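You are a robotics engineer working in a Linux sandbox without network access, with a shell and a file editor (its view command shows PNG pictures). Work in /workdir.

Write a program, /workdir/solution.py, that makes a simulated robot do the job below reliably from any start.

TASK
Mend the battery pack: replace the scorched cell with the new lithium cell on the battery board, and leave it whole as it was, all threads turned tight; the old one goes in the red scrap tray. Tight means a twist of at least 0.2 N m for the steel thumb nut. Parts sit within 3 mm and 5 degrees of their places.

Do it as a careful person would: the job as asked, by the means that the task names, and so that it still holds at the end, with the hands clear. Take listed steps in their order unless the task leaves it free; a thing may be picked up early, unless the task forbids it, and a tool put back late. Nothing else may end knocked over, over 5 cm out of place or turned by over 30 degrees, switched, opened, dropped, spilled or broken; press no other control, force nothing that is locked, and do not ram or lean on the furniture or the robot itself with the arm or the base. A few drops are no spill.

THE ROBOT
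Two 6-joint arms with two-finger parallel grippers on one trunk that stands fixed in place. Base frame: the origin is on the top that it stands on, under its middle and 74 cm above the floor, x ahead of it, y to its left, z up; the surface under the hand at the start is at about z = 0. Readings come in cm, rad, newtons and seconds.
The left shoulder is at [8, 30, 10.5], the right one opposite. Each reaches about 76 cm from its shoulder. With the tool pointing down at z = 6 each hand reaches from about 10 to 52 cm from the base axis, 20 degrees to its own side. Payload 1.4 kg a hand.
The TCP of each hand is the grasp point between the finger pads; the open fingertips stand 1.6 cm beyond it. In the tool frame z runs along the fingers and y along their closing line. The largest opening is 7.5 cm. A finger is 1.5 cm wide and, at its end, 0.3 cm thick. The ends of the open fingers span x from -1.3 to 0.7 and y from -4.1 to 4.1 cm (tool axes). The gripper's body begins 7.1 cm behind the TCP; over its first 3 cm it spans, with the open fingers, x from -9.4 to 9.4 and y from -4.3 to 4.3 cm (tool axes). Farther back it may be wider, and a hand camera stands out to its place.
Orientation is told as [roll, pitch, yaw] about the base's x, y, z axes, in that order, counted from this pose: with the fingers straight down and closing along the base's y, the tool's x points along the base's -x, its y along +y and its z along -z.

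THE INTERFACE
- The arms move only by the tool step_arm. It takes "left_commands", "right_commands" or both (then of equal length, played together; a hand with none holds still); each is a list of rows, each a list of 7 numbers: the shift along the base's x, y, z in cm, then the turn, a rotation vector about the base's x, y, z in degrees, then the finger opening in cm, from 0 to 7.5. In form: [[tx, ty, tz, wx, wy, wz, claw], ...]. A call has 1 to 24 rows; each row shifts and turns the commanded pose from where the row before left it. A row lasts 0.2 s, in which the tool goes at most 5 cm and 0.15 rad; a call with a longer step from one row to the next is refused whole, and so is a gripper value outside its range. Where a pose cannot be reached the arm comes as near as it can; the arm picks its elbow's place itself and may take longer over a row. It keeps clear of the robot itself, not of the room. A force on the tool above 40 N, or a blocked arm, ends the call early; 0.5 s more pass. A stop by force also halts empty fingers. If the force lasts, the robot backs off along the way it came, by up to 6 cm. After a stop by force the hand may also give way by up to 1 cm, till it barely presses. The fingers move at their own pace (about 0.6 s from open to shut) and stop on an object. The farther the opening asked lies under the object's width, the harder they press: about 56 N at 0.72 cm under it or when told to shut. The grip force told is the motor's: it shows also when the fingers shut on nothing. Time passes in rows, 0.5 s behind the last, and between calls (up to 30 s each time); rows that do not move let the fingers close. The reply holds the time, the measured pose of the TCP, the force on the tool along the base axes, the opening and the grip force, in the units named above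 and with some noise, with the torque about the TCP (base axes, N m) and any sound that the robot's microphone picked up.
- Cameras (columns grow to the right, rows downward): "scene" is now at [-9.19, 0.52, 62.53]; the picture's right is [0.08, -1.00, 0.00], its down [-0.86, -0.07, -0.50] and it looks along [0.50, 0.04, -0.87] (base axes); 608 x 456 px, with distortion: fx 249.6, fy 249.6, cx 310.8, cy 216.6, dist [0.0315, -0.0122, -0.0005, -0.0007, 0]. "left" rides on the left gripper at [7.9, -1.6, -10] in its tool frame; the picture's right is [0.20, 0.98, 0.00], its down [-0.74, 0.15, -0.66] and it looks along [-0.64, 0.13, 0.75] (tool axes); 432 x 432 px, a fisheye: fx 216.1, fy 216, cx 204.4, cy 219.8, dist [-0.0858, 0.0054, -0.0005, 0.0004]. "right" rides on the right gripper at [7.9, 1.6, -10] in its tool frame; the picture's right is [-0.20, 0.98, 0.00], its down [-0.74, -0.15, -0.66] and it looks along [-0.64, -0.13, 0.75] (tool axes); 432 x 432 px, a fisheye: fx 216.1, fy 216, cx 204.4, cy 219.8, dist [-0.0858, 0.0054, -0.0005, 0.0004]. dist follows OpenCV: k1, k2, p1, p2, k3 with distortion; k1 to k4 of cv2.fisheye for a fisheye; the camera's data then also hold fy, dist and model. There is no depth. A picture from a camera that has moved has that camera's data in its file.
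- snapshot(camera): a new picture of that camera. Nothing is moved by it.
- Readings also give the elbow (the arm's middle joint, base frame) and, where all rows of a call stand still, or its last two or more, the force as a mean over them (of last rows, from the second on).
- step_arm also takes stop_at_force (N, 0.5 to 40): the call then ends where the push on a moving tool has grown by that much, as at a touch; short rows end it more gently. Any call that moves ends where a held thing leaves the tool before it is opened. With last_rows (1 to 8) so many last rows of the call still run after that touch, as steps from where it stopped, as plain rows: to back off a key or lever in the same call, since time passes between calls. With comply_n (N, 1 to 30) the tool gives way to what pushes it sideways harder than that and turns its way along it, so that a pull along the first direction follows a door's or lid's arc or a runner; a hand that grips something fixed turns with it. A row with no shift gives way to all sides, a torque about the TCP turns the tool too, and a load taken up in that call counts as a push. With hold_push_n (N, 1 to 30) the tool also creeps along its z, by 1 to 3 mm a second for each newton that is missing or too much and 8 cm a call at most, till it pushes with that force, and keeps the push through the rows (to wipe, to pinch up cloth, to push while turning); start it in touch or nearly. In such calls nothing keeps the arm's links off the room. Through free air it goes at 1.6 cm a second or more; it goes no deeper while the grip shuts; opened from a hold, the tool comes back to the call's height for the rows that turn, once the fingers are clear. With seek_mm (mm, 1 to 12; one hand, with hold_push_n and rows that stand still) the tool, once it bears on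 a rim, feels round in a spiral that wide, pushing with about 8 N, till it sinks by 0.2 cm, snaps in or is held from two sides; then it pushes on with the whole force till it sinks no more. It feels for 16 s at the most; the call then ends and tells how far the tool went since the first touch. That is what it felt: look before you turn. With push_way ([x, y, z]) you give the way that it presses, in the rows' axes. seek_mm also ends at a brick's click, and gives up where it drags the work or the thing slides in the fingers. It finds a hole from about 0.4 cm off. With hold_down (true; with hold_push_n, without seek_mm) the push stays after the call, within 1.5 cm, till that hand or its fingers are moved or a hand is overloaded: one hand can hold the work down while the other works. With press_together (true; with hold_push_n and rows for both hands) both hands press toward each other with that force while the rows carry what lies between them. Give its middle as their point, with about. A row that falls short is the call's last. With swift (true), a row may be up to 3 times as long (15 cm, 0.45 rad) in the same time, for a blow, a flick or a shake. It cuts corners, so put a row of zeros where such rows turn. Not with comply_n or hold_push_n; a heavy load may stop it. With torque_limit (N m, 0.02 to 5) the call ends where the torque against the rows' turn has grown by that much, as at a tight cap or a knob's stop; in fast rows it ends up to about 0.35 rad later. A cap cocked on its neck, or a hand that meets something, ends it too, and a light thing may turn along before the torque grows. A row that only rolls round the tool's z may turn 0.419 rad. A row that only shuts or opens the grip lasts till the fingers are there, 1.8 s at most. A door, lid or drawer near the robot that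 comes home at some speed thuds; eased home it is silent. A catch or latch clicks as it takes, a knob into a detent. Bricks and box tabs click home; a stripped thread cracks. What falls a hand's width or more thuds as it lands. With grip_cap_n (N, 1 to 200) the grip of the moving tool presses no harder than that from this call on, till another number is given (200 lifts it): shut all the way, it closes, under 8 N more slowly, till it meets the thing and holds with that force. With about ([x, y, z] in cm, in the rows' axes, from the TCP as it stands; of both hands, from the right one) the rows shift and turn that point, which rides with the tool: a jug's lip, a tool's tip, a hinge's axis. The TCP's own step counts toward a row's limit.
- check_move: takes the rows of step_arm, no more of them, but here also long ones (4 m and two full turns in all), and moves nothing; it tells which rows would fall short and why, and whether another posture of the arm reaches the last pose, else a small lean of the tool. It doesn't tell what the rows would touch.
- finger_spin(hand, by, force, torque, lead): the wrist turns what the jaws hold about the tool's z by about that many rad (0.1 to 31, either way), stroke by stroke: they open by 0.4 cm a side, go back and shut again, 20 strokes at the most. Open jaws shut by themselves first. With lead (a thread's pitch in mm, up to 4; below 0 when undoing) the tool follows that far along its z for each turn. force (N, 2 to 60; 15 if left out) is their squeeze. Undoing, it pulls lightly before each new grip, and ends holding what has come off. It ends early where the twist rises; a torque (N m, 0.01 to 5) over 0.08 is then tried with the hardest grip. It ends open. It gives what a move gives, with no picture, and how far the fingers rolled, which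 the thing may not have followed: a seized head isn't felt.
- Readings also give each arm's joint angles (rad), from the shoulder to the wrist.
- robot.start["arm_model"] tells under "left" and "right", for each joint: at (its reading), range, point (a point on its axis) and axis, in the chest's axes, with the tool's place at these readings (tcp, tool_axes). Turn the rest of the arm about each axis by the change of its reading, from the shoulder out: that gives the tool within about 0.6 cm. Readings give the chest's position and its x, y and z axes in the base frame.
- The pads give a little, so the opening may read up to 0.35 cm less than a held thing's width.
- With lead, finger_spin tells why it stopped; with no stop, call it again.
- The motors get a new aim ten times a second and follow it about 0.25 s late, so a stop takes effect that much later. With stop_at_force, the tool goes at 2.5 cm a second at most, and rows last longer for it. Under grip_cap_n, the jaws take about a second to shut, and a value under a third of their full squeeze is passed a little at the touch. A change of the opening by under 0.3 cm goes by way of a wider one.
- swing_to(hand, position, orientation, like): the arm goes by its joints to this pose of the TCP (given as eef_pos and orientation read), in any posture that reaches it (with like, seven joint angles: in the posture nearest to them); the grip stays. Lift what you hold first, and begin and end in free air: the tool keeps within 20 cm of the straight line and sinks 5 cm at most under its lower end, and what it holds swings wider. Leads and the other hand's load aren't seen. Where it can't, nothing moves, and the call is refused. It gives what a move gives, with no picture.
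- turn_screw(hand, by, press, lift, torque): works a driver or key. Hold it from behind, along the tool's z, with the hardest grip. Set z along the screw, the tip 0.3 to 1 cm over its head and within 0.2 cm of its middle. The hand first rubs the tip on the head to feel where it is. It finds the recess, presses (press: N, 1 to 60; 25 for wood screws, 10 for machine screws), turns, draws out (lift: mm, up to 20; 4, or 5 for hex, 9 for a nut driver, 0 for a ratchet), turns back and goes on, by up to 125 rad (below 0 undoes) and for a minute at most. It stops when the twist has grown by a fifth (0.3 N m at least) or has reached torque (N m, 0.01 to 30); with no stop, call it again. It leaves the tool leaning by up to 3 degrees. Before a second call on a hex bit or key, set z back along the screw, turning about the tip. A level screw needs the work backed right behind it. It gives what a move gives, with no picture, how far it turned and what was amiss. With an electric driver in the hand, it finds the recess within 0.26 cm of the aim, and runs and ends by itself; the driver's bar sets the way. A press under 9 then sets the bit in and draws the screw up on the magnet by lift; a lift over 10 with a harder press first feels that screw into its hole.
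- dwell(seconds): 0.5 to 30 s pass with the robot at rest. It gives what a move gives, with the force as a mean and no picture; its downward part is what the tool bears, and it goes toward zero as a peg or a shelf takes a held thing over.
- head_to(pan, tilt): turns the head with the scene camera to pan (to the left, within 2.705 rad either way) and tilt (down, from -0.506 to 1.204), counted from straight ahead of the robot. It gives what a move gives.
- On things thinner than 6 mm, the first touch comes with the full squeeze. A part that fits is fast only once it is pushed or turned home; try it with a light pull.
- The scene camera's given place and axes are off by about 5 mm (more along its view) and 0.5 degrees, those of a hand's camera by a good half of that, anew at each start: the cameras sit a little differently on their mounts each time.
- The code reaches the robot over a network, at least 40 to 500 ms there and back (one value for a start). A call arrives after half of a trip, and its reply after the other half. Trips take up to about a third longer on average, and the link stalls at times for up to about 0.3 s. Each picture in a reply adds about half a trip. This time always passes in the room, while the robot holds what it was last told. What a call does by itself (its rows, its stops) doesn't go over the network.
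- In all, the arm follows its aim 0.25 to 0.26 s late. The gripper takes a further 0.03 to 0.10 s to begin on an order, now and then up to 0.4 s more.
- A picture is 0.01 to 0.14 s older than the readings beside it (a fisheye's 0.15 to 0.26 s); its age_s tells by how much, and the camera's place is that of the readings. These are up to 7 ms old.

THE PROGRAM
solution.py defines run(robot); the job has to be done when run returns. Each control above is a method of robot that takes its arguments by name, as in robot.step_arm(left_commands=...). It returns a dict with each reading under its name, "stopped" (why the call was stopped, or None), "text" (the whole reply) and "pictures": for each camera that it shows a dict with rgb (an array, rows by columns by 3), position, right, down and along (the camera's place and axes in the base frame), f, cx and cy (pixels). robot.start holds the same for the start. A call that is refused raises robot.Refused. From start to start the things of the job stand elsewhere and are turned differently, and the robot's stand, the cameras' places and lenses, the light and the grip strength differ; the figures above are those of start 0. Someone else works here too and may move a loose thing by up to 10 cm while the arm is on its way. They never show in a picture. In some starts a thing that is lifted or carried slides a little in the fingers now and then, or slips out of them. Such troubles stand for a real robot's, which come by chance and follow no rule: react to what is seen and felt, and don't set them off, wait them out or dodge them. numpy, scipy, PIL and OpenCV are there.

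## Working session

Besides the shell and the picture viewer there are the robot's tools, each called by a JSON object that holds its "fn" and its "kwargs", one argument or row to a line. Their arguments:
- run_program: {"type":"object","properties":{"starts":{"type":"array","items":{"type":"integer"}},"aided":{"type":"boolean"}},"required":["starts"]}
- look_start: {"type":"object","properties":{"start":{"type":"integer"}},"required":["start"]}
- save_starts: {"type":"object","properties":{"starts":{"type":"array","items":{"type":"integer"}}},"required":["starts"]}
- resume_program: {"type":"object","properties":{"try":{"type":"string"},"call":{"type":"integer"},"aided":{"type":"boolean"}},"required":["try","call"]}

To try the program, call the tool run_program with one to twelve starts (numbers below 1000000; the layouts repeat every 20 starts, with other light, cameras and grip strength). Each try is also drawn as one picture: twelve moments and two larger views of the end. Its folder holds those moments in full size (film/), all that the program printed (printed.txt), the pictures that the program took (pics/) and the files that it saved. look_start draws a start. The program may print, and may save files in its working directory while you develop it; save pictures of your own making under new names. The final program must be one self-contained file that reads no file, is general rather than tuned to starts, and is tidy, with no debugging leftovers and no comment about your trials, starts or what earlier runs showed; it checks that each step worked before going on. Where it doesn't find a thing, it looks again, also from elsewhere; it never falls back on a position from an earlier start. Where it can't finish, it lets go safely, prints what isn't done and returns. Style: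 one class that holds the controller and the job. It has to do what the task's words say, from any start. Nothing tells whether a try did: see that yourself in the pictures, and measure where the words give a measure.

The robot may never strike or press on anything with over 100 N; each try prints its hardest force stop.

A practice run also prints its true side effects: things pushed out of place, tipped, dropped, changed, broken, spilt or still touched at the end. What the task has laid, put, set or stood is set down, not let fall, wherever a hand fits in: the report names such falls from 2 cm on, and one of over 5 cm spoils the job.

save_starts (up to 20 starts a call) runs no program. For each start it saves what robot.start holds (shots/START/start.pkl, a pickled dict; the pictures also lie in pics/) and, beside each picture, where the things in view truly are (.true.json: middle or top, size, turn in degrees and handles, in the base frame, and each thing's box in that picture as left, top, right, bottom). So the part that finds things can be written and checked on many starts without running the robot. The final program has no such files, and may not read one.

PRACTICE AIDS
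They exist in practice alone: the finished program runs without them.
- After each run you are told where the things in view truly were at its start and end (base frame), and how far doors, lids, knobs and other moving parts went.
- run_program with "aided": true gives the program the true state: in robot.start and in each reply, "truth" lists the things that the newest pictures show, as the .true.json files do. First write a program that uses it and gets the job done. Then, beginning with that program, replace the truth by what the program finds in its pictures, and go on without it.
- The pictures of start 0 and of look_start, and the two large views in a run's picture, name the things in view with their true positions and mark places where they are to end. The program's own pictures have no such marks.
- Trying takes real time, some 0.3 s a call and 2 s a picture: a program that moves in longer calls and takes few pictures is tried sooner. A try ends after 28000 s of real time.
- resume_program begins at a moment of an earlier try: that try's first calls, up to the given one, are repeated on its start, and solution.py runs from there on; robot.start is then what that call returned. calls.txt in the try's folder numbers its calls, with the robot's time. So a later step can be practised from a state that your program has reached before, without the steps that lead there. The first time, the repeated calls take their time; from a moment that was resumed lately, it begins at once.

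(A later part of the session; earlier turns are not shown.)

```bash
cd /workdir; ls; ls dev | head -200; cat dev/stub_031.py; cat dev/dev.py; cat build_log.sh; cat sum.sh
```

```text
__pycache__
build_log.sh
ctx.sh
dev
kin.py
m.sh
mont.py
pics
runs
shots
show.sh
solution.py
start0
sum.sh
v
zoom.py
__pycache__
ba.py
cam.py
cls.pkl
crop.py
dev.py
drift.py
e1.py
e10.py
e11.py
e12.py
e13.py
e14.py
e15.py
e16.py
e17.py
e18.py
e19.py
e2.py
e20.py
e21.py
e22.py
e23.py
e24.py
e25.py
e26.py
e27.py
e28.py
e29.py
e3.py
e30.py
e31.py
e32.py
e4.py
e5.py
e6.py
e7.py
e8.py
e9.py
ed.py
fing.pkl
fing.py
flip.npy
flip.pkl
holds.py
kerr.py
ld.py
mv.py
near.pkl
nuts.pkl
off.py
old
plog.py
poses.pkl
poses2.pkl
slips.py
sol.py
sol_024.py
sol_026.py
sol_027.py
sol_028.py
sol_029.py
sol_030.py
sol_031.py
solution_fallback029.py
stiff.py
stub_031.py
stub_cyc.py
stub_drop.py
stub_full.py
stub_sab.py
t1.py
t10.py
t11.py
t12.py
t13.py
t14.py
t15.py
t16.py
t17.py
t18.py
t19.py
t2.py
t20.py
t21.py
t22.py
t23.py
t24.py
t25.py
t26.py
t27.py
t28.py
t29.py
t3.py
t30.py
t31.py
t32.py
t33.py
t34.py
t35.py
t36.py
t37.py
t38.py
t39.py
t4.py
t40.py
t41.py
t42.py
t43.py
t44.py
t45.py
t46.py
t47.py
t48.py
t49.py
t5.py
t50.py
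t51.py
t52.py
t53.py
t54.py
t55.py
t56.py
t57.py
t58.py
t59.py
t6.py
t60.py
t61.py
t62.py
t62h.py
t63.py
t64.py
t65.py
t66.py
t67.py
t68.py
t7.py
t70.py
t71.py
t72.py
t73.py
t74.py
t75.py
t76.py
t77.py
t78.py
t79.py
t8.py
t80.py
t81.py
t82.py
t83.py
t84.py
t85.py
t86.py
t87.py
t9.py
tb.py
vis.py
import sys,os; sys.path.insert(0,'/workdir/dev')
import sol_031 as M
from sol_031 import *
from dev import *
R,L,B,S,N,I,SR,SL=['take_off_rightnut','take_off_leftnut','take_off_contactbar','scrap','insert_newcell','insert_contactbar','screw_on_rightnut','screw_on_leftnut']
PLANS=[{B:.15,N:1},{I:.7,S:0},{R:.1,I:.8},{L:.15,SR:.9},{B:.3,SL:.8},{S:.3,N:.7},{},{},{},{I:.6,R:.3},{N:.9,SR:.7},{B:.05,S:.15}]
def run(robot): main(robot,M,go)
def go(c):
    n=int(os.getcwd().split('start')[-1]); c.most=16
    c.drops=dict(PLANS[n%12]); log('PLAN',c.drops)
    if not c.drops:
        off=c.take_off
        def take_off(thing):
            off(thing)
            if thing is not c.nuts[n%2] and not hasattr(thing,'dragged'): thing.dragged=1; c.drag(thing)
        c.take_off=take_off
    c.mend()
import sys,pickle,time,os,traceback,numpy as np,cv2
sys.path.insert(0,'/workdir/dev')
np.set_printoptions(suppress=True,linewidth=250,precision=2)
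LOG=[sys.stdout]
def log(*a): print(*a,file=LOG[0],flush=True)
def draw(M,view,fits,scale=2):
    im=view.pic['rgb'][:,:,::-1]; im=(255*(im/255.)**.7).astype(np.uint8)
    im=cv2.resize(im,None,fx=scale,fy=scale,interpolation=cv2.INTER_CUBIC)
    P=lambda u:tuple(np.round((u+.5)*scale-.5).astype(int).tolist())
    for f in fits:
        rows,(hit,across,found,seen)=f.dbg; at=M.project(view.pic,rows[:,:3]); e=((at-hit)*across).sum(1)
        for u in at[seen]: cv2.circle(im,P(u),1,(0,255,255),-1)
        for u,x in zip(hit[found],e[found]): cv2.circle(im,P(u),1,(0,255,0) if abs(x)<.8 else (0,0,255),-1)
    if view.pic['model']=='fisheye': im=im[::-1,::-1]
    return np.ascontiguousarray(im)
class Spy:
    def __init__(s,robot):
        s.r=robot; s.start=robot.start; s.Refused=robot.Refused; s.n=0; s.last=robot.start; s.truth=robot.start.get('truth'); s.t0=time.time(); s.tn=0; s.sab=None
    def __getattr__(s,name):
        def f(**k):
            if name=='step_arm' and s.sab is not None:
                key=[a for a in k if 'commands' in a][0]; rows=[list(r) for r in k[key]]; i=min(18,int(s.sab*(len(rows)-2))); s.sab=None
                while len(rows)<i+6: rows.append([0]*6+[0.])
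                for r in rows[i:i+3]: r[6]=s.last[key[:-9]+'_gripper_width']+1.
                k[key]=rows; log('DROP at row',i,'of',len(rows))
            r=getattr(s.r,name)(**k); s.n+=1
            if r.get('truth'): s.truth=r['truth']; s.tn=s.n
            if 'clock' in r and 'left_eef_pos' in r: s.last=r
            known=('clock','left_','right_','chest','head pan','taken')
            extra=[l for l in r['text'].split('\n') if not l.startswith(known) and 'joints allow' not in l and not l.startswith(('hardest press','stops so far','stopped in'))]
            opts={a:b for a,b in k.items() if 'commands' not in a}
            if name=='check_move':
                if 'every row' not in r['text']: log('   check_move',r['text'][:110])
            elif name not in('step_arm','snapshot','dwell') or (set(opts)-{'grip_cap_n','camera','seconds','torque_limit'}) or extra or r['stopped']:
                h=k.get('hand') or ('left' if 'left_commands' in k else 'right')
                log('   #%d %s %s | %s | %s | w %s g %s F %s M %s t %s'%(s.n,name,opts,r['stopped'],' / '.join(extra),r.get(h+'_gripper_width'),r.get(h+'_grip_force'),r.get(h+'_contact_force'),r.get(h+'_moment'),r.get('clock')))
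            return r
        return f
def fmt(M,T):
    R=T[:3,:3]@M.TOOL_DOWN
    return '%s tilt %s yaw %.1f'%(T[:3,3],np.degrees(R[:2,2]).round(1),np.degrees(M.yaw_of(T)))
def lean_of(T): return np.arctan2(-T[2,0],-T[2,2])
def fmto(T):
    R=T[:3,:3]
    return '%s tilt %s%s yaw %.1f'%(T[:3,3],np.degrees(R[:2,2]).round(1),'' if R[2,2]>0 else ' FLIP',np.degrees(np.arctan2(R[1,0],R[0,0])))
def wrap(M):
    class D(M.PackMender):
        pics=True
        def __init__(s,robot):
            s.k=0; s.matches=[]; s.views=[]; s.fits=[]; s.moves=[]
            super().__init__(Spy(robot))
            t=[t for t in robot.start.get('truth') or [] if t['name']=='battery board']
            s.H=np.r_[np.subtract(t[0]['centre'][:2],[3,0]),0] if t else None
        def truth_of(s,thing,T):
            key={'new cell':'lithium cell','cell':'cell','scorched cell':'scorched','scrap tray':'red scrap','contact bar':'contact bar'}.get(thing.name,'nut')
            ts=[t for t in s.robot.truth or [] if key in t['name']]
            if not ts or s.H is None: return ''
            t=min(ts,key=lambda t:M.norm(np.array(t['centre'])-s.H-T[:3,3]))
            return 'ERR %s true yaw %s tilt %s'%(T[:3,3]-(np.array(t['centre'])-s.H),(t['yaw']+180)%180-90,t['tilt'])
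        def find_edges(s,view,outline,reach):
            r=super().find_edges(view,outline,reach); s.edges=s.edges[-3:]+[(view,outline,r)]; return r
        def align(s,views,*a,**k):
            s.edges=[]; f=super().align(views,*a,**k); E=[x for x in s.edges[-len(views):] if x[0] is views[0]]
            f.dbg=(np.vstack([x[1] for x in E]),[np.concatenate(z) for z in zip(*[x[2] for x in E])]); s.fits.append(f); return f
        def pic(s,name,view,fits):
            s.k+=1
            if s.pics: cv2.imwrite('d%03d_%s.jpg'%(s.k,name),draw(M,view,fits),[cv2.IMWRITE_JPEG_QUALITY,88])
        def look(s,hand,*a,**k):
            s.fits=[]; guess=s.where(hand); view=super().look(hand,*a,**k)
            fit=([f for f in s.fits if f.T is view.T] or [max(s.fits,key=lambda f:f.good)])[0]
            s.pic('look',view,[fit]); T=M.inv(fit.T)@hand.mount; g=M.gap(T,guess)
            log(' look',s.k,hand.name[0],fit.good,round(fit.share,2),'%d/%d'%fit.each[1],'LOST' if not view.located else '' if view.shows_pack else 'nopack','d',fit.doubt[:3].max().round(2),'off',g[:3],np.degrees(g[3:]).round(1),'pack',s.pack[:2,3],np.degrees(M.yaw_of(s.pack)).round(1),'TCP',fmt(M,T),'w',hand.width,'#',s.robot.n,'t',s.robot.last['clock'])
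            s.views.append(dict(k=s.k,pic=view.pic,T=view.T,located=view.located,pack=s.pack,hand=hand.name,mount=hand.mount,width=hand.width,q=hand.q,truth=s.robot.truth,n=s.robot.n,grip=hand.grip,load=getattr(hand.load,'name',None),things=[(t.name,t.T,None if t.seat is None else t.seat.copy()) for t in s.things],H=s.H))
            return view
        def scene_view(s):
            view=super().scene_view(); s.pic('scene',view,s.fits[-1:])
            s.views.append(dict(k=s.k,pic=view.pic,T=view.T,pack=s.pack,hand=None,truth=s.robot.truth,n=s.robot.n,things=[(t.name,t.T,None if t.seat is None else t.seat.copy()) for t in s.things],H=s.H))
            return view
        def calibrate(s,hand):
            r=super().calibrate(hand); f=s.fits[-1]; log('  fingers',r,f.good,round(f.share,2),f.x[:3]); return r
        def match(s,view,thing,T):
            f=super().match(view,thing,T); s.matches.append((view,f)); return f
        def find(s,views,thing,*a,**k):
            s.matches=[]; r=super().find(views,thing,*a,**k)
            for view in views: s.pic('find',view,sorted([f for v,f in s.matches if v is view],key=lambda f:f.merit)[-1:])
            log('   find',s.k,sys._getframe(1).f_code.co_name,thing.name,r is not None,[(int(f.good),round(float(f.merit),2)) for _,f in s.matches][:6],*([fmto(r),s.truth_of(thing,r)] if r is not None else [])); return r
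        def check_hold(s,hand,view,*a,**k):
            s.fits=[]; old=hand.grip; super().check_hold(hand,view,*a,**k); r=hand.grip is old
            if not s.fits: return log('   hold end-on')
            fit=s.fits[0] if hand.grip is old else max(s.fits[1:],key=lambda f:f.share); s.pic('hold',view,[fit]); g=M.gap(hand.grip,old); T=view.tool@hand.grip
            log('   hold',s.k,hand.load.name,r,[(int(f.good),round(float(f.share),2)) for f in s.fits][:6],'d',g[:3],np.degrees(g[3:]).round(1),fmto(T),s.truth_of(hand.load,T)); return r
        def play(s,hand,aims,claw=None,**o):
            q0=hand.q
            try: return super().play(hand,aims,claw,**o)
            finally: s.moves.append(dict(n=s.robot.n,hand=hand.name,q0=q0,aims=np.array(aims),q=hand.q,F=hand.force,M=hand.moment,sag=hand.sag,play=hand.play,caller=sys._getframe(1).f_code.co_name,J=s.chain(hand,hand.q)[1]))
        def trim(s,hand,point,goal,*a,**k):
            n=s.robot.n; off0=goal-M.apply(s.where(hand),point); r=super().trim(hand,point,goal,*a,**k); log('   trim',off0,'->',r,'in',s.robot.n-n); return r
        def press(s,hand,force):
            r=super().press(hand,force); log('   press',force,round(r,2),'F',hand.force,'#',s.robot.n); return r
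        def above_place(s,hand):
            r=super().above_place(hand); T=hand.load.T; log('   above',round(r,2),'xy',(M.inv(s.pack@hand.load.place)@T)[:2,3],'F',hand.force,'#',s.robot.n); return r
        def stroke(s,hand,nut,end,*a,**k):
            r=super().stroke(hand,nut,end,*a,**k); log('   stroke',r,'turns %.2f'%nut.turns,'F',hand.force,'M',hand.moment,'w',hand.width,'g',hand.squeeze,'#',s.robot.n); return r
        def attempt(s,step,*a):
            name=step.__name__+''.join('_'+t.name.replace(' ','') for t in a if hasattr(t,'name'))
            def st(*a):
                log('STEP',name,'#',s.robot.n,'t',s.robot.last['clock'])
                try: return step(*a)
                except (RuntimeError,ValueError) as e:
                    if isinstance(e,ValueError): log(traceback.format_exc())
                    log('TROUBLE',name,repr(e),'#',s.robot.n,'t',s.robot.last['clock']); s.tn=getattr(s,'tn',0)+1; s.dump('t%d'%s.tn)
                    if s.tn>getattr(s,'most',6): raise KeyError('too many troubles')
                    raise
            s.step=name; r=super().attempt(st,*a); s.dump(name); r=r and RuntimeError(str(r)); s.save(True); return r
        def hand_over(s,giver):
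            log('HANDOVER',giver.name,fmto(giver.load.T)); r=super().hand_over(giver); s.carry(r); log('HANDED',r.name,fmto(r.load.T),'F',[h.force for h in s.hands])
            for h in s.hands: s.robot.snapshot(camera=h.name)
            s.robot.snapshot(camera='scene'); log('   ',s.truth_of(r.load,r.load.T)); return r
        def tip_over(s,nut):
            log('TIP',fmto(nut.T),s.truth_of(nut,nut.T)); r=super().tip_over(nut); log('TIPPED',fmto(nut.T),s.truth_of(nut,nut.T)); return r
        def seek(s,thing):
            t=s.robot.last['clock']; r=super().seek(thing); log('SOUGHT',thing.name,fmto(thing.T),s.truth_of(thing,thing.T),'in',round(s.robot.last['clock']-t)); return r
        def check_seat(s,hand,thing):
            try: return super().check_seat(hand,thing)
            finally: log('   seat',thing.name,round(s.fits[-1].share,2))
        def pick(s,hand,thing,grasp,claw):
            log('PICK',thing.name,hand.name,'lean %.2f side %.2f yaw %.0f claw %.1f'%(lean_of(grasp),grasp[2,1],np.degrees(M.yaw_of(grasp)),claw),fmto(thing.T)); return super().pick(hand,thing,grasp,claw)
        def push_out(s,t):
            log('DRAG',t.name,fmto(t.T),s.truth_of(t,t.T)); r=super().push_out(t); log('DRAGGED',fmto(t.T),s.truth_of(t,t.T)); return r
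        def shove(s,t,p,way):
            r=super().shove(t,p,way); log('SHOVE',p,way,r); return r
        def shut(s,hand,*a):
            n=s.robot.n; r=super().shut(hand,*a)
            if not r or s.robot.n>n+1: log('   SHUT',r,s.robot.n-n,hand.width,hand.force)
            return r
        def way_out(s,*a):
            r=super().way_out(*a); log('WAY',r); return r
        def set_down(s,hand,T):
            log('SET',hand.load.name,fmto(T)); return super().set_down(hand,T)
        def travel(s,hand,goal,claw=None):
            todo=getattr(s,'drops',{})
            if hand.load is not None and s.step in todo:
                f=todo.pop(s.step); s.make_way(hand); hand.away=True; route=s.route(hand,goal); thing=hand.load
                log('DROPPING',thing.name,'at',route[int(f*(len(route)-1))][:3,3]); s.robot.sab=f; s.move(hand,*route,goal)
                raise RuntimeError('drop failed')
            return super().travel(hand,goal,claw)
        def tighten(s,hand,nut,*a):
            t=nut.turns; r=super().tighten(hand,nut,*a); log('TIGHT',r,'turns %.2f %.2f'%(t,nut.turns)); return r
        def tr(s,*names):
            for t in s.robot.truth or []:
                if any(n in t['name'] for n in names): log('      truth',t['name'],np.array(t['centre'])-s.H,t['yaw'],t['tilt'])
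        def save(s,quiet=False):
            if quiet: return
            pickle.dump(s.views,open('views.pkl','wb')); pickle.dump(s.moves,open('moves.pkl','wb')); log('real time',round(time.time()-s.robot.t0),'cpu',round(time.process_time()),'sim',s.robot.last['clock'])
        def dump(s,name):
            d={k:v for k,v in s.__dict__.items() if k not in('robot','matches','views','fits','edges','moves') and not callable(v)}
            d['kinds']=(M.NUT,M.CELL,M.BAR,M.TRAY)
            pickle.dump(d,open('state_%s.pkl'%name,'wb')); log('STATE',name,'at call',s.robot.n)
        @classmethod
        def load(cls,robot,path,live=True):
            s=cls.__new__(cls); s.__dict__.update(pickle.load(open(path,'rb'))); s.robot=Spy(robot); s.matches=[]; s.views=[]; s.fits=[]; s.moves=[]
            for t in s.things: t.kind=[n for o,n in zip(s.kinds,(M.NUT,M.CELL,M.BAR,M.TRAY)) if o is t.kind][0]
            for h in s.hands:
                if not hasattr(h,'sag'): h.sag,h.play=np.zeros(6),M.PLAY.copy()
            s.tray.name='scrap tray'
            if not hasattr(s,'old'): s.old=None
            for t in s.things:
                if not hasattr(t,'colour'): t.colour=t.kind.colour
            if not hasattr(s.bar,'place'):
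                s.bar.place=M.shift(z=9.2)
                for n,y in zip(s.nuts,(-6.8,6.8)): n.place=M.shift(0,y,10.4)
                for n,y in zip(s.cells,M.SLOT_Y): n.place=M.shift(0,y,5.45)
            if live: s.take(robot.start)
            return s
    return D
def main(robot,M,go,state=None):
    LOG[0]=open('log.txt','w'); D=wrap(M)
    c=D.load(robot,state) if state else D(robot)
    try: go(c)
    except Exception as e: log(traceback.format_exc()); print('EXC',repr(e)[:150])
    finally: c.save()
#!/bin/bash
# solution.py = sol.py + logging wrapper, in one file
cd /workdir
{ cat dev/sol.py; echo; echo; echo "_M = Record(**globals())"; grep -v "sys.path.insert" dev/dev.py; cat <<'P'
def _go(c):
    c.most = 30
    c.mend()
def run(robot): main(robot, _M, _go)
P
} > solution.py
python3 -c "import ast;ast.parse(open('/workdir/solution.py').read())"
#!/bin/bash
# sum.sh NNN : short summary of each start of a run
for d in /workdir/runs/$1_start*; do
python3 - $d <<'P'
import sys,re
d=sys.argv[1]
try: L=open(d+'/log.txt').read().split('\n')
except Exception: print(d,'no log'); sys.exit()
out=[];step=''
cnt={}
for l in L:
    if l.startswith('STEP'): step=l.split()[1]
    if l.startswith('TROUBLE'): out.append('\n    '+re.sub(r'RuntimeError','',l[8:])[:130])
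    if l.startswith('TIGHT'): out.append(l[6:])
    if 'LOST' in l: cnt['lost']=cnt.get('lost',0)+1
    if l.startswith('   hold') and 'False' in l: cnt['slid']=cnt.get('slid',0)+1
    if l.startswith(('DRAG ','TIP ','GAVEUP','RECOVERED')): cnt[l.split()[0]]=cnt.get(l.split()[0],0)+1
    if l.startswith('   above') and step.startswith('insert'): cnt[step[7:10]]=cnt.get(step[7:10],-2)+1
    if l.startswith('   press 4'): cnt[step[9:13]]=cnt.get(step[9:13],0)+1
    if re.match(r'\w+Error',l): out.append('\n    END '+l[:100])
    if l.startswith('real time'): out.append(l)
print(d.split('/')[-1],cnt,' | '.join(out))
P
done
```

```bash
cd /workdir; sed -n 1,520p dev/sol.py
```

```text
from itertools import islice, product
from types import SimpleNamespace as Record

import cv2
import numpy as np
from numpy.linalg import inv, norm
from scipy.spatial.transform import Rotation
from scipy.special import expit

# Lengths are in cm. The board frame has its origin on the desk under the middle of the pack,
# x away from the robot and y along the row of cells. A pose is a 4 x 4 matrix.
MAT_TOP = 1.0
MAT = ((-12, -36, 0), (18, 36, MAT_TOP))
PLATE = ((-4.2, -9.5, 1), (4.2, 9.5, 1.55))
BASE = ((-1.56, -8, 1.6), (1.56, 8, 2.15))
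SOCKETS = ((-1.5, -5.1, 2.2), (1.5, 5.1, 3.4))
PLUG = ((-3.35, -6.77, 1.55), (-1.85, -5.23, 2.4))
STAND = ((-2.63, -26.62, 1), (.63, -17.38, 2.6))
RESTS = (((6.5, -16, 1), (11.5, -15, 2)), ((6.5, -25, 1), (11.5, -24, 2)))
LEAFLET = [((x, -26, 0), (44, 28, z)) for x, z in ((23, 3), (24.5, 8), (27, 15), (30.5, 27))]    # it leans back
SEARCH = ((-20, 23), (-44, 44))
POST_Y, POST_TOP, STUD_TOP = 6.8, 8.7, 10.5
SLOT_Y, SLOT_FLOOR, SLOT_RIM = (3.6, 1.2, -1.2, -3.6), 2.2, 3.4
POSTS = [((-.5, y - .5, 2.4), (.5, y + .5, POST_TOP)) for y in (POST_Y, -POST_Y)]
STUDS = [((-.3, y - .3, POST_TOP), (.3, y + .3, STUD_TOP)) for y in (POST_Y, -POST_Y)]
BAR_TOP, THREAD_TURNS, THREAD_PITCH = 9.7, 6, .1
STRIPS = [((-.41, a, .5), (.41, b, .56)) for a, b in ((-5.65, -2.98), (-1.81, 1.81), (2.98, 5.65))]    # on the bar
NUB, BAND = .15, 1.85    # a cell's plus button, and where its red band begins
DISC, HUB = .9, .85      # the thickness of a nut's knurled disc, and the radius of the hub beneath it
TRAY_FLOOR = 1.4
MEETING = (27, 0, 25)    # where the hands pass a thing, in the base frame
CLEAR = 12.5    # what moves across the board stays above this height

# Outline of one finger in the tool frame, with y counted from its pad.
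FINGER_TIP = 1.65
FINGER_OUTER = ((.58, .385, 1.29), (.66, .755, -1.18), (.71, 1.627, -3.41))
FINGER_INNER = ((-1.2, .1, 1.29), (-2.13, .1, .09), (-3.09, .1, -1.41), (-4.41, .1, -3.41))
TOOL_DOWN = np.diag([-1., 1., -1.])
JOINTS = [0, 1, 3, 4, 5, 6]
TIP = np.array([-.2, 0, FINGER_TIP])
PAD = TIP - [0, 0, .6]
PLAY = np.array([.006, .016, .016, .012, .010, .010])    # joint lag from friction, rad
LEVER = np.array([33., 30., 33., 19., 17., 8.])          # tool travel for a joint's rad
STIFFNESS = np.array([80., 80., 80., 10., 10., 10.])     # N m for a joint's rad
SPIN_LEAN = np.radians(9.3)                              # at this lean the wrist stands over the fingertips
STROKE, NUT_CLAW = 3.4, 4.4
WIDE, NARROW = 2.4, 1.3                                  # how much wider than a thing the fingers open
PASSING = 3.                                             # a cell lifted this far can pass between its neighbours
ALL_YAWS = np.arange(-np.pi, np.pi, np.pi / 12)
ACROSS = np.array([-np.pi / 2, np.pi / 2])               # yaws at which the fingers close across the row of cells
AROUND = [(0, 0), (0, 0), (0, 1), (0, -1), (1, 0), (-1, 0), (0, 2), (0, -2), (1, 1), (-1, -1), (1, -1), (-1, 1)]
TWIST = .38                                              # N m at the wrist for a tight nut, friction included
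HOLD_DOWN = 9                                            # N that keep the pack from turning along with a nut

# Colour classes; a negative one stands for all other colours.
ANY, BLUE, ORANGE, YELLOW, DARK, RED, GREEN, WRAP, CHARRED, MOTTLED, STEEL = range(11)

# Kinds of things: half sizes, the colour class inside their edges and the step of a search for them; the leans and
# the depth of the fingers on them, and how far they may turn in the grip. One that is round about z has rims (radius,
# z), a waist where it is gripped when it has toppled, and tilts at which it can be set down. A cell's z points to plus.
NUT = Record(half=np.array([1.3, 1.3, .7]), colour=ANY, step=.35, leans=(SPIN_LEAN,), depth=1.15, skew=.07,
             round=True, rims=((1.3, .7), (1.3, .7 - DISC), (HUB, -.7)), waist=.25, tilts=(0, 1.85, np.pi),
             rests=((np.pi, [0]), (np.pi / 2, ALL_YAWS[::2])), slopes=())
CELL = Record(half=np.array([.9, .9, 3.25]), colour=WRAP, step=.5, leans=(.4, .25, .1), depth=2., skew=.25,
              round=True, rims=((.9, 3.25), (.9, -3.25)), waist=1.6, tilts=(0, np.pi / 2),
              rests=((np.pi / 2, ALL_YAWS),), slopes=(-.7, -.35, .35, .7))
BAR = Record(half=np.array([1.3, 8.2, .5]), colour=ANY, step=.5, leans=(.25, .1), depth=.75, skew=.25, round=False,
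             rests=[(roll, np.arange(0, np.pi, .13)) for roll in np.arange(4) * np.pi / 2],
             slopes=(-.55, -.35, -.15, .15, .35, .55))
TRAY = Record(half=np.array([4.5, 6., 1.4]), colour=RED, step=1., round=False, rests=((0, ALL_YAWS[12:]),), slopes=())
TRAY_PARTS = (((-4.5, -6, -1.4), (4.5, 6, -1)), ((-4.5, -6, -1), (-4, 6, 1.4)), ((4, -6, -1), (4.5, 6, 1.4)),
              ((-4, -6, -1), (4, -5.5, 1.4)), ((-4, 5.5, -1), (4, 6, 1.4)))
SPARE_LEANS = (-.1, -.3, .45, .65, -.55)    # for things that lie close to others
RIGHTING_LEANS = (-.6, .72)                 # the gripper's body comes near the floor at these


def pose(R=None, p=(0, 0, 0)):
    T = np.eye(4)
    if R is not None:
        T[:3, :3] = R[:3, :3]
    T[:3, 3] = p
    return T


def shift(x=0., y=0., z=0.):
    return pose(p=(x, y, z))


def turn(v):
    return cv2.Rodrigues(np.array(v, float))[0]


def rotvec(R):
    return Rotation.from_matrix(R[:3, :3]).as_rotvec()


def apply(T, points):
    return np.asarray(points, float) @ T[:3, :3].T + T[:3, 3]


def spread_over(poses, points):
    return np.einsum('nij,kj->nki', poses[:, :3, :3], points) + poses[:, None, :3, 3]


def unit(v):
    return v / (norm(v, axis=-1, keepdims=True) + 1e-12)


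def gap(A, B):
    """The shift and the turn that lead from pose B to pose A."""
    return np.r_[A[:3, 3] - B[:3, 3], rotvec(A[:3, :3] @ B[:3, :3].T)]


def moved(T, step):
    return pose(turn(step[3:]) @ T[:3, :3], T[:3, 3] + step[:3])


def nudge(x, pivot=(0, 0, 0)):
    """A small shift x[:3] and a turn x[3:6] about the pivot."""
    R = turn(x[3:6])
    return pose(R, np.add(x[:3], pivot) - R @ pivot)


def spin(yaw):
    return pose(turn([0, 0, yaw]))


def tilted(angle):
    return pose(turn([0, angle, 0]))


def lattice(*axes):
    return np.stack(np.meshgrid(*axes, indexing='ij'), -1).reshape(-1, len(axes)).astype(float)


def tool_pose(p, yaw=0., lean=0.):
    """Fingers down at p, turned by yaw and leant about their closing line."""
    return pose(turn([0, 0, yaw]) @ turn([0, -lean, 0]) @ TOOL_DOWN, p)


def camera_pose(pic):
    u, _, vt = np.linalg.svd(np.array([pic['right'], pic['down'], pic['along']]).T)
    return pose(u @ vt, pic['position'])


def project(pic, points):
    x, y, z = np.moveaxis(points, -1, 0)
    k = pic['dist']
    if pic['model'] == 'fisheye':
        r = np.hypot(x, y) + 1e-12
        angle = np.minimum(np.arctan2(r, z), 1.8)
        scale = angle * np.polyval([*k[3::-1], 1], angle ** 2) / r
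        u, v = x * scale, y * scale
    else:
        a, b = x / np.maximum(z, 1e-3), y / np.maximum(z, 1e-3)
        r2 = np.minimum(a * a + b * b, 3)
        scale = 1 + r2 * (k[0] + r2 * (k[1] + r2 * k[4]))
        u = a * scale + 2 * k[2] * a * b + k[3] * (r2 + 2 * a * a)
        v = b * scale + 2 * k[3] * a * b + k[2] * (r2 + 2 * b * b)
    return np.stack([pic['f'] * u + pic['cx'], pic['fy'] * v + pic['cy']], -1)


def sample(image, pixels):
    flat = np.clip(pixels, -9, 9999).reshape(-1, 2).astype(np.float32)
    grid = np.pad(flat, ((0, 256 - len(flat) % 256), (0, 0))).reshape(-1, 256, 2)
    values = cv2.remap(image, grid, None, cv2.INTER_LINEAR).reshape(-1, *image.shape[2:])
    return values[:len(flat)].reshape(pixels.shape[:-1] + image.shape[2:])


# An outline is an array with one row for each point: place, tangent, outward way, colour class.
def line(a, b, outward, colour, step):
    a, b = np.asarray(a, float), np.asarray(b, float)
    n = max(1, int(norm(b - a) / step))
    points = a + (np.arange(n)[:, None] + .5) / n * (b - a)
    return np.hstack([points, np.tile([*unit(b - a), *outward, colour], (n, 1))])


def arc(radius, z, colour, n, middle=0., span=2 * np.pi, y=0.):
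    angle = middle + span * ((np.arange(n) + .5) / n - .5)
    c, s, zero = np.cos(angle), np.sin(angle), np.zeros(n)
    return np.stack([radius * c, y + radius * s, zero + z, -s, c, zero, c, s, zero, zero + colour], 1)


def box_outline(box, eye, colour, step):
    """The silhouette of a box from eye or, with no eye, the rim of its top."""
    low, high = np.array(box, float)
    rows = []
    for i, j, k in ((0, 1, 2), (1, 0, 2), (2, 0, 1)):
        for sj, sk in ((-1, -1), (-1, 1), (1, -1), (1, 1)):
            outward = np.zeros(3)
            outward[j], outward[k] = sj, sk
            a = np.where(outward > 0, high, low)
            b = a.copy()
            a[i], b[i] = low[i] + .15, high[i] - .15
            if eye is None:
                wanted, outward[2] = i != 2 and sk > 0, 0
            else:
                wanted = (sj * (eye[j] - a[j]) > 0) != (sk * (eye[k] - a[k]) > 0)
            if wanted and b[i] > a[i]:
                rows.append(line(a, b, outward, colour, step))
    return np.vstack(rows)


def cylinder_outline(radius, half, eye, colour):
    """The silhouette of a cylinder about z from eye. The colour does not hold for its faces."""
    facing = np.arctan2(eye[1], eye[0])
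    side = np.arccos(min(1, radius / (norm(eye[:2]) + 1e-9)))
    rows = []
    for z in (half, -half):
        if eye[2] / z > 1:
            rows.append(arc(radius, z, ANY, 16, facing + np.pi, 2 * (np.pi - side) - .2))
        elif side > .2:
            rows.append(arc(radius, z, colour, 14, facing, 2 * side - .3))
            rows[-1][:, 8] = np.sign(z)
    for angle in (facing - side, facing + side) if side > .2 else ():
        way = np.array([np.cos(angle), np.sin(angle), 0])
        rows.append(line(radius * way - [0, 0, half - .1], radius * way + [0, 0, half - .1], way, colour, .25))
    return np.vstack(rows)


def nut_outline(eye):
    """The edges of a nut's disc, hub and hole that show to eye."""
    radius, _, half = NUT.half
    facing, rows = np.arctan2(eye[1], eye[0]), []
    for r, low, high in ((radius, half - DISC, half), (HUB, -half, half - DISC)):
        rows += [arc(r, z, ANY, int(22 * r)) for z in (low, high)]
        if norm(eye[:2]) > .4 * norm(eye):
            for angle in facing + np.array([-1, 1]) * np.arccos(r / norm(eye[:2])):
                way = np.array([np.cos(angle), np.sin(angle), 0])
                rows.append(line(r * way + [0, 0, low], r * way + [0, 0, high], way, ANY, .22))
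    if abs(eye[2]) > .3 * norm(eye):
        rows.append(arc(.3, half * np.sign(eye[2]), ANY, 10))
    rows = np.vstack(rows)
    rays = rows[:, None, :3] + np.geomspace(.05, 1.8, 7)[:, None] * unit(eye - rows[:, :3])[:, None]
    r, z = norm(rays[..., :2], axis=2) + .01, rays[..., 2]
    return rows[~((abs(z) < half - .002) & (r < np.where(z > half - DISC + .002, radius, HUB))).any(1)]


def outline_of(thing, eye, colour):
    """The edges that a thing shows to eye, both in its own frame."""
    kind, facing = thing.kind, np.arctan2(eye[1], eye[0])
    radius, _, half = kind.half
    if kind is CELL:
        rows = [carried(shift(z=-NUB / 2), cylinder_outline(radius, half - NUB / 2, eye + [0, 0, NUB / 2], colour))]
        if thing.seat is None and norm(eye[:2]) > 3:
            rows.append(arc(radius, BAND, RED, 20, facing, 2.2))
            rows[-1][:, 6:9] = 0, 0, -1
    elif kind is NUT:
        rows = [nut_outline(eye)]
    else:
        rows = [box_outline((-kind.half, kind.half), eye, colour, .3)]
        if kind is TRAY:    # it narrows toward its foot
            rows[0][:, :2] *= 1 - .035 * (half - rows[0][:, 2:3])
        elif abs(eye[2]) > 2:
            rows += ([box_outline(strip, None, ORANGE, .2) for strip in STRIPS] if eye[2] > 0 else
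                     [arc(.35, -half, -DARK, 12, y=y) for y in SLOT_Y])
            rows += [arc(.4, half * np.sign(eye[2]), ANY, 12, y=y) for y in (POST_Y, -POST_Y) if thing.seat is None]
    return np.vstack(rows)


def marks_of(thing, rest, eye):
    """Groups of points on and around a thing, each with the colour class that it should show. A cell faces along x."""
    kind = thing.kind
    x, y, z = kind.half
    if kind is CELL:
        parts = ([((-2, -.5, 1), GREEN)] if thing.colour == WRAP else
                 [((-2.7, 1.3), MOTTLED), ((-1.2, -.5, .2), CHARRED)])
        return [*[(lattice([.8], [-.4, .4], heights), colour) for heights, colour in parts],
                (lattice([.8], [-.4, .4], [2.2, 2.7]), RED), (lattice([0], [-1.6, 1.6], [-2, 0, 1.3]), -parts[0][1])]
    if kind is NUT and lies(kind, rest):    # its faces mirror the mat; the top of its rim shines
        return [(arc(x, z, ANY, 5, np.arctan2(*rest[2, 1::-1]), 1.8)[:, :3], STEEL) for z in (.05, .45)]
    if kind is NUT:
        return [(arc(.9, kind.waist, ANY, 8)[:, :3], STEEL)]
    around = box_outline((-kind.half - [1, 1, 0], kind.half + [1, 1, -z]), None, ANY, 2.5)[:, :3]
    if kind is BAR:
        side = np.sign(apply(inv(rest), eye)[2])    # copper strips show on its top, and none beneath
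        middle = lattice([0], np.linspace(-4.8, 4.8, 3 if side > 0 else 5), [side * z])
        return [(lattice([-.85, .85], np.linspace(-7.6, 7.6, 7), [side * z]), DARK), (around, -DARK),
                (lattice([0], SLOT_Y, [side * z]), -DARK), (middle, side * ORANGE)]
    return [(box_outline((.9 * -kind.half, .9 * kind.half), None, ANY, 2.5)[:, :3], RED), (around, -WRAP)]


def carried(T, outline):
    return np.hstack([apply(T, outline[:, :3]), outline[:, 3:6] @ T[:3, :3].T, outline[:, 6:9] @ T[:3, :3].T,
                      outline[:, 9:]])


def hidden(points, eye, box):
    """Which points lie in the box, or behind it as seen from eye."""
    way, ends = eye - points + 1e-9, []
    for margin in (.12, -.04):
        a, b = (np.array(box[0]) - margin - points) / way, (np.array(box[1]) + margin - points) / way
        ends += [np.minimum(a, b).max(-1), np.maximum(a, b).min(-1)]
    near, far, inner_near, inner_far = ends
    return (near < 1) & ((near < far) & (near > 0) | (inner_near < inner_far) & (inner_far > 0))


def hull(width):
    """Points on the gripper in the tool frame."""
    fingers = [lattice(np.linspace(back, .7, 3 - int(back / 1.5)),
                       [-width / 2 - thick, -width / 2, width / 2, width / 2 + thick], [z])
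               for z, back, thick in ((FINGER_TIP, -1, .35), (0, -2.2, .6), (-1.5, -3.1, .9), (-3.2, -4.4, 1.7),
                                      (-4.2, -8.5, 2.2), (-5.4, -9.4, 2.7))]
    return np.vstack([*fingers, lattice(np.linspace(-9.4, 1, 8), np.linspace(-4.3, 4.3, 7), [-7.1]),
                      lattice([3.5, 6, 8, 10], [-3, -1, 1, 3], [-7.6])])


def corners(kind, step=99.):
    return lattice(*[np.linspace(-h, h, 2 + int(2 * h / step)) for h in kind.half])


def height(kind, T):
    """How high the middle of a thing at pose T is over the floor on which it rests."""
    if kind.round:
        return max(np.hypot(*T[2, :2]) * radius - T[2, 2] * z for radius, z in kind.rims)
    return abs(T[2, :3]) @ kind.half


def ground(points):
    """The height of the mat or the desk beneath each point."""
    return MAT_TOP * ((points > MAT[0]) & (points < MAT[1]))[..., :2].all(-1)


def lies(kind, T):
    """Whether a round thing is on its side."""
    return kind.round and abs(T[2, 2]) < .8


def toppled(kind, T):
    return kind.round and T[2, 2] < .8


def squared(kind, T, tool):
    """The pose of a loose thing at T once the fingers have shut on it."""
    axis, closing = T[:3, 2 if kind.round else 0], tool[:3, 1]
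    want = axis - axis @ closing * closing if kind.round else axis @ closing * closing
    T = nudge([0, 0, 0, *np.cross(axis, unit(want))], apply(tool, PAD)) @ T
    return shift(*-apply(inv(tool), T[:3, 3])[1] * closing) @ T


def faced(poses, eye):
    """Poses of a round thing, turned about its z till its x points toward eye."""
    poses, axis = poses.copy(), poses[..., :3, 2]
    side = unit(np.cross(axis, eye - poses[..., :3, 3]))
    poses[..., :3, 0], poses[..., :3, 1] = np.cross(side, axis), side
    return poses


def yaw_of(T):
    """The turn of a pose's y axis about the upright."""
    return np.arctan2(-T[0, 1], T[1, 1])


def wrapped(angle):
    return (angle + np.pi) % (2 * np.pi) - np.pi


class PackMender:
    """Sees, moves and mends. A step that does not work out raises RuntimeError."""

    def __init__(self, robot):
        self.robot = robot
        self.board = None
        self.hands = [self.make_hand(name, side) for name, side in (('left', 1), ('right', -1))]
        self.pack = self.pack_place = np.eye(4)
        self.things = []
        self.bar = self.add('contact bar', BAR, shift(z=BAR_TOP - BAR.half[2]))
        self.nuts = [self.add(f'{side} nut', NUT, shift(0, y, BAR_TOP + NUT.half[2]))
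                     for side, y in (('right', -POST_Y), ('left', POST_Y))]
        self.cells = [self.add('cell', CELL, shift(0, y, SLOT_FLOOR + CELL.half[2])) for y in SLOT_Y]
        self.new, self.tray = self.add('new cell', CELL), self.add('scrap tray', TRAY)
        self.old = None
        self.take(robot.start)

    def add(self, name, kind, seat=None):
        """A thing has a pose T on the board (None while unknown) and, while it sits on the pack, a seat there."""
        thing = Record(name=name, kind=kind, colour=kind.colour, seat=seat, place=seat, T=seat, turns=0.)
        self.things.append(thing)
        return thing

    # ---------------------------------------------------------------- pictures

    def make_view(self, pic, T):
        """Colour maps of a picture, balanced on the mat. T leads from the board to the camera."""
        rgb = pic['rgb'].astype(np.float32)
        log = np.log(cv2.GaussianBlur(rgb, (0, 0), .8) + 6)
        free = np.zeros(rgb.shape[:2], np.float32)
        free[3:-3, 3:-3] = 1
        if pic['model'] == 'fisheye':
            rows, columns = np.indices(free.shape)
            free *= np.hypot(columns - pic['cx'], rows - pic['cy']) < .97 * pic['f']
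        grid = project(pic, apply(T, [(x, y, MAT_TOP) for x in range(-10, 17, 2) for y in range(-34, 35, 2)]))
        tones = sample(log, grid)[sample(free, grid) > .9]
        if len(tones) < 10:
            tones = log[free > 0]
        tones = tones[tones[:, 1] >= np.percentile(tones[:, 1], 30)]
        blueness = tones[:, 2] - tones[:, 0]
        mat = np.median(tones[blueness >= np.median(blueness)], 0)
        r, g, b = np.moveaxis(log - mat, 2, 0)
        blue = expit((.17 - np.hypot(b - r, 1.5 * (b - g))) / .03) * expit((g + .75) / .1)
        red = expit((r - g - .48) / .06) * expit((b - g + .16 + .3 * (r - g)) / .04)
        green = expit((g - r - .2) / .06) * expit((g - b - .13) / .03)
        maps = {BLUE: blue, RED: red, GREEN: green,
                WRAP: np.maximum(red, green), CHARRED: expit((-g - .8) / .1), DARK: expit((-g - .4) / .1),
                MOTTLED: expit((g - b - .27) / .03) * expit((1.05 - r + g) / .08),
                ORANGE: expit((r - b - .85) / .08) * expit((r - g - .48) / .05),
                YELLOW: expit((g - b - .55) / .08) * expit((.45 - r + g) / .05),
                STEEL: expit((.15 - np.hypot(r - g - .2, b - g + .11)) / .025) * expit((g + .85) / .07)}
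        maps.update({-colour: 1 - member for colour, member in maps.items()})
        balanced = cv2.GaussianBlur(rgb, (0, 0), .6) * (100 / np.exp(mat))
        return Record(pic=pic, T=T, rgb=balanced, maps=maps, free=free, lens=free)

    def find_edges(self, view, outline, reach):
        """For each point of an outline (camera frame) the nearest fitting edge, within reach pixels."""
        points = outline[:, :3]
        at = project(view.pic, points)
        along = unit(project(view.pic, points + .02 * outline[:, 3:6]) - at)
        outward = project(view.pic, points + .02 * outline[:, 6:9]) - at
        across = along[:, ::-1] * [1, -1]
        across *= np.sign((outward * across).sum(1))[:, None]
        steps = np.arange(-reach - 2, reach + 2.1, .5)
        scan = at[:, None] + steps[:, None] * across[:, None]
        colour = sum(sample(view.rgb, scan + d * along[:, None]) for d in (-1, 0, 1)) / 3
        slope = norm(colour[:, 5:-3] - colour[:, 3:-5], axis=2)
        fitting = np.ones_like(slope)
        for kind in set(outline[:, 9].astype(int)) - {ANY}:
            member = sample(view.maps[kind], scan[outline[:, 9] == kind])
            fitting[outline[:, 9] == kind] = member[:, :-8] - member[:, 8:]
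        peak = np.zeros(slope.shape, bool)
        peak[:, 1:-1] = (slope[:, 1:-1] >= slope[:, :-2]) & (slope[:, 1:-1] > slope[:, 2:])
        score = fitting * np.sqrt(slope) / (1 + (steps[4:-4] / reach) ** 2 / 2)
        score *= peak & (fitting > .3) & (slope > 3)
        i, j = np.arange(len(points)), np.clip(score.argmax(1), 1, score.shape[1] - 2)
        a, b, c = slope[i, j - 1], slope[i, j], slope[i, j + 1]
        offset = steps[4:-4][j] + np.clip(.25 * (a - c) / (a - 2 * b + c - 1e-6), -.25, .25)
        seen = sample(view.free, at) > .9
        return at + offset[:, None] * across, across, seen & (score.max(1) > 0), seen

    def align(self, views, outlines, place, spread, reaches):
        """Fits unknowns x, each within about its spread, so that each outline lies on the edges in its view.

        An outline is a function of the eye; place(x) gives for each the pose of its body before the camera."""
        spread = np.array(spread, float)
        loose, x = np.flatnonzero(spread), np.zeros(len(spread))

        def miss(x):
            pixels = [project(view.pic, apply(T, part[:, :3])) for view, T, part in zip(views, place(x), parts)]
            return ((np.vstack(pixels) - hit) * across).sum(1)[found]

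        for reach in reaches:
            parts = [outline(inv(T)[:3, 3]) for T, outline in zip(place(x), outlines)]
            edges = [self.find_edges(view, carried(T, part), reach) for view, T, part in zip(views, place(x), parts)]
            hit, across, found, seen = map(np.concatenate, zip(*edges))
            for scale in (reach / 2, reach / 3, reach / 5, reach / 5):
                e = miss(x)
                J = np.stack([(miss(x + 1e-4 * np.eye(len(x))[k]) - e) / 1e-4 for k in loose], 1)
                weight = 1 / (1 + (e / scale) ** 2) / (2 * scale) ** 2
                H = J.T @ (J * weight[:, None]) + np.diag(spread[loose] ** -2)
                x[loose] -= np.linalg.solve(H, J.T @ (weight * e) + x[loose] / spread[loose] ** 2)
        e, doubt, good = miss(x), np.zeros(len(x)), found.copy()
        doubt[loose], good[found] = np.sqrt(np.diag(inv(H))), abs(e) < .8
        cuts = np.cumsum([len(part) for part in parts])[:-1]
        return Record(T=place(x)[0], poses=place(x), x=x, doubt=doubt, good=good.sum(),
                      share=good.sum() / max(1, seen.sum()),
                      each=[(g.sum(), s.sum()) for g, s in zip(np.split(good, cuts), np.split(seen, cuts))])

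    def solids(self, *but):
        """The pose and the box of everything known on the mat."""
        solids = [(np.eye(4), box) for box in (STAND, *RESTS, *LEAFLET)]
        solids += [(self.pack, box) for box in (PLATE, SOCKETS, PLUG, *POSTS, *STUDS)]
        for thing in self.things:
            if thing.T is not None and all(thing is not other for other in but):
                boxes = TRAY_PARTS if thing.kind is TRAY else [(-thing.kind.half, thing.kind.half)]
                solids += [(thing.T, box) for box in boxes]
        return solids

    def in_sight(self, points, eye, *but):
        """Which points no known thing hides from eye."""
        keep = np.ones(points.shape[:-1], bool)
        for frame, box in self.solids(*but):
            keep &= ~hidden(apply(inv(frame), points), apply(inv(frame), eye), box)
        return keep

    def unhidden(self, T, rows, eye, *but):
        return rows[self.in_sight(apply(T, rows[:, :3]), apply(T, eye), *but)]

    def thing_outline(self, thing, T, eye, colour=None):
        return self.unhidden(T, outline_of(thing, eye, thing.colour if colour is None else colour), eye, thing)

    def board_outline(self, eye):
        rows = [box_outline(MAT, None, BLUE, 1.)] + [box_outline(box, eye, -BLUE, .5) for box in (STAND, *RESTS)]
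        return self.unhidden(np.eye(4), np.vstack(rows), eye)

    def pack_outline(self, eye):
        base = box_outline(BASE, eye, ORANGE, .35)
        base = base[(abs(base[:, 1]) > 5.3) | (base[:, 2] < BASE[0][2] + .01)]
        rows = np.vstack([box_outline(PLATE, None, -BLUE, .4), base, box_outline(PLUG, eye, YELLOW, .3)])
        seated = [carried(thing.seat, self.thing_outline(thing, thing.T, apply(inv(thing.seat), eye)))
                  for thing in self.things if thing.seat is not None]
        return np.vstack([self.unhidden(self.pack, rows, eye), *seated])

    def locate(self, view, guess, spread, reaches, pivot):
        """Fits the camera's pose over the board and the pack's place on it."""
        def place(x):
            T = guess @ nudge(x, pivot)
            return T, T @ self.pack @ nudge(x[6:])
        return self.align((view, view), (self.board_outline, self.pack_outline), place,
                          [*spread, .25, .25, 0, 0, 0, .025], reaches)

    def finger_outline(self, width):
        rows = []
        for side in (-1, 1):
            for corners, outward, step in ((FINGER_OUTER, side, .2), (FINGER_INNER, -side, .25)):
                corners = (np.array(corners) + [0, width / 2, 0]) * [1, side, 1]
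                rows += [line(a, b, (0, outward, 0), ANY, step) for a, b in zip(corners, corners[1:])]
            a, b = np.array([(.58, width / 2 + y, FINGER_TIP) for y in (.14, .22)]) * [1, side, 1]
            rows.append(line(a, b, (0, 0, 1), ANY, .02))
        return np.vstack(rows)

    def mask_gripper(self, view, hand):
```

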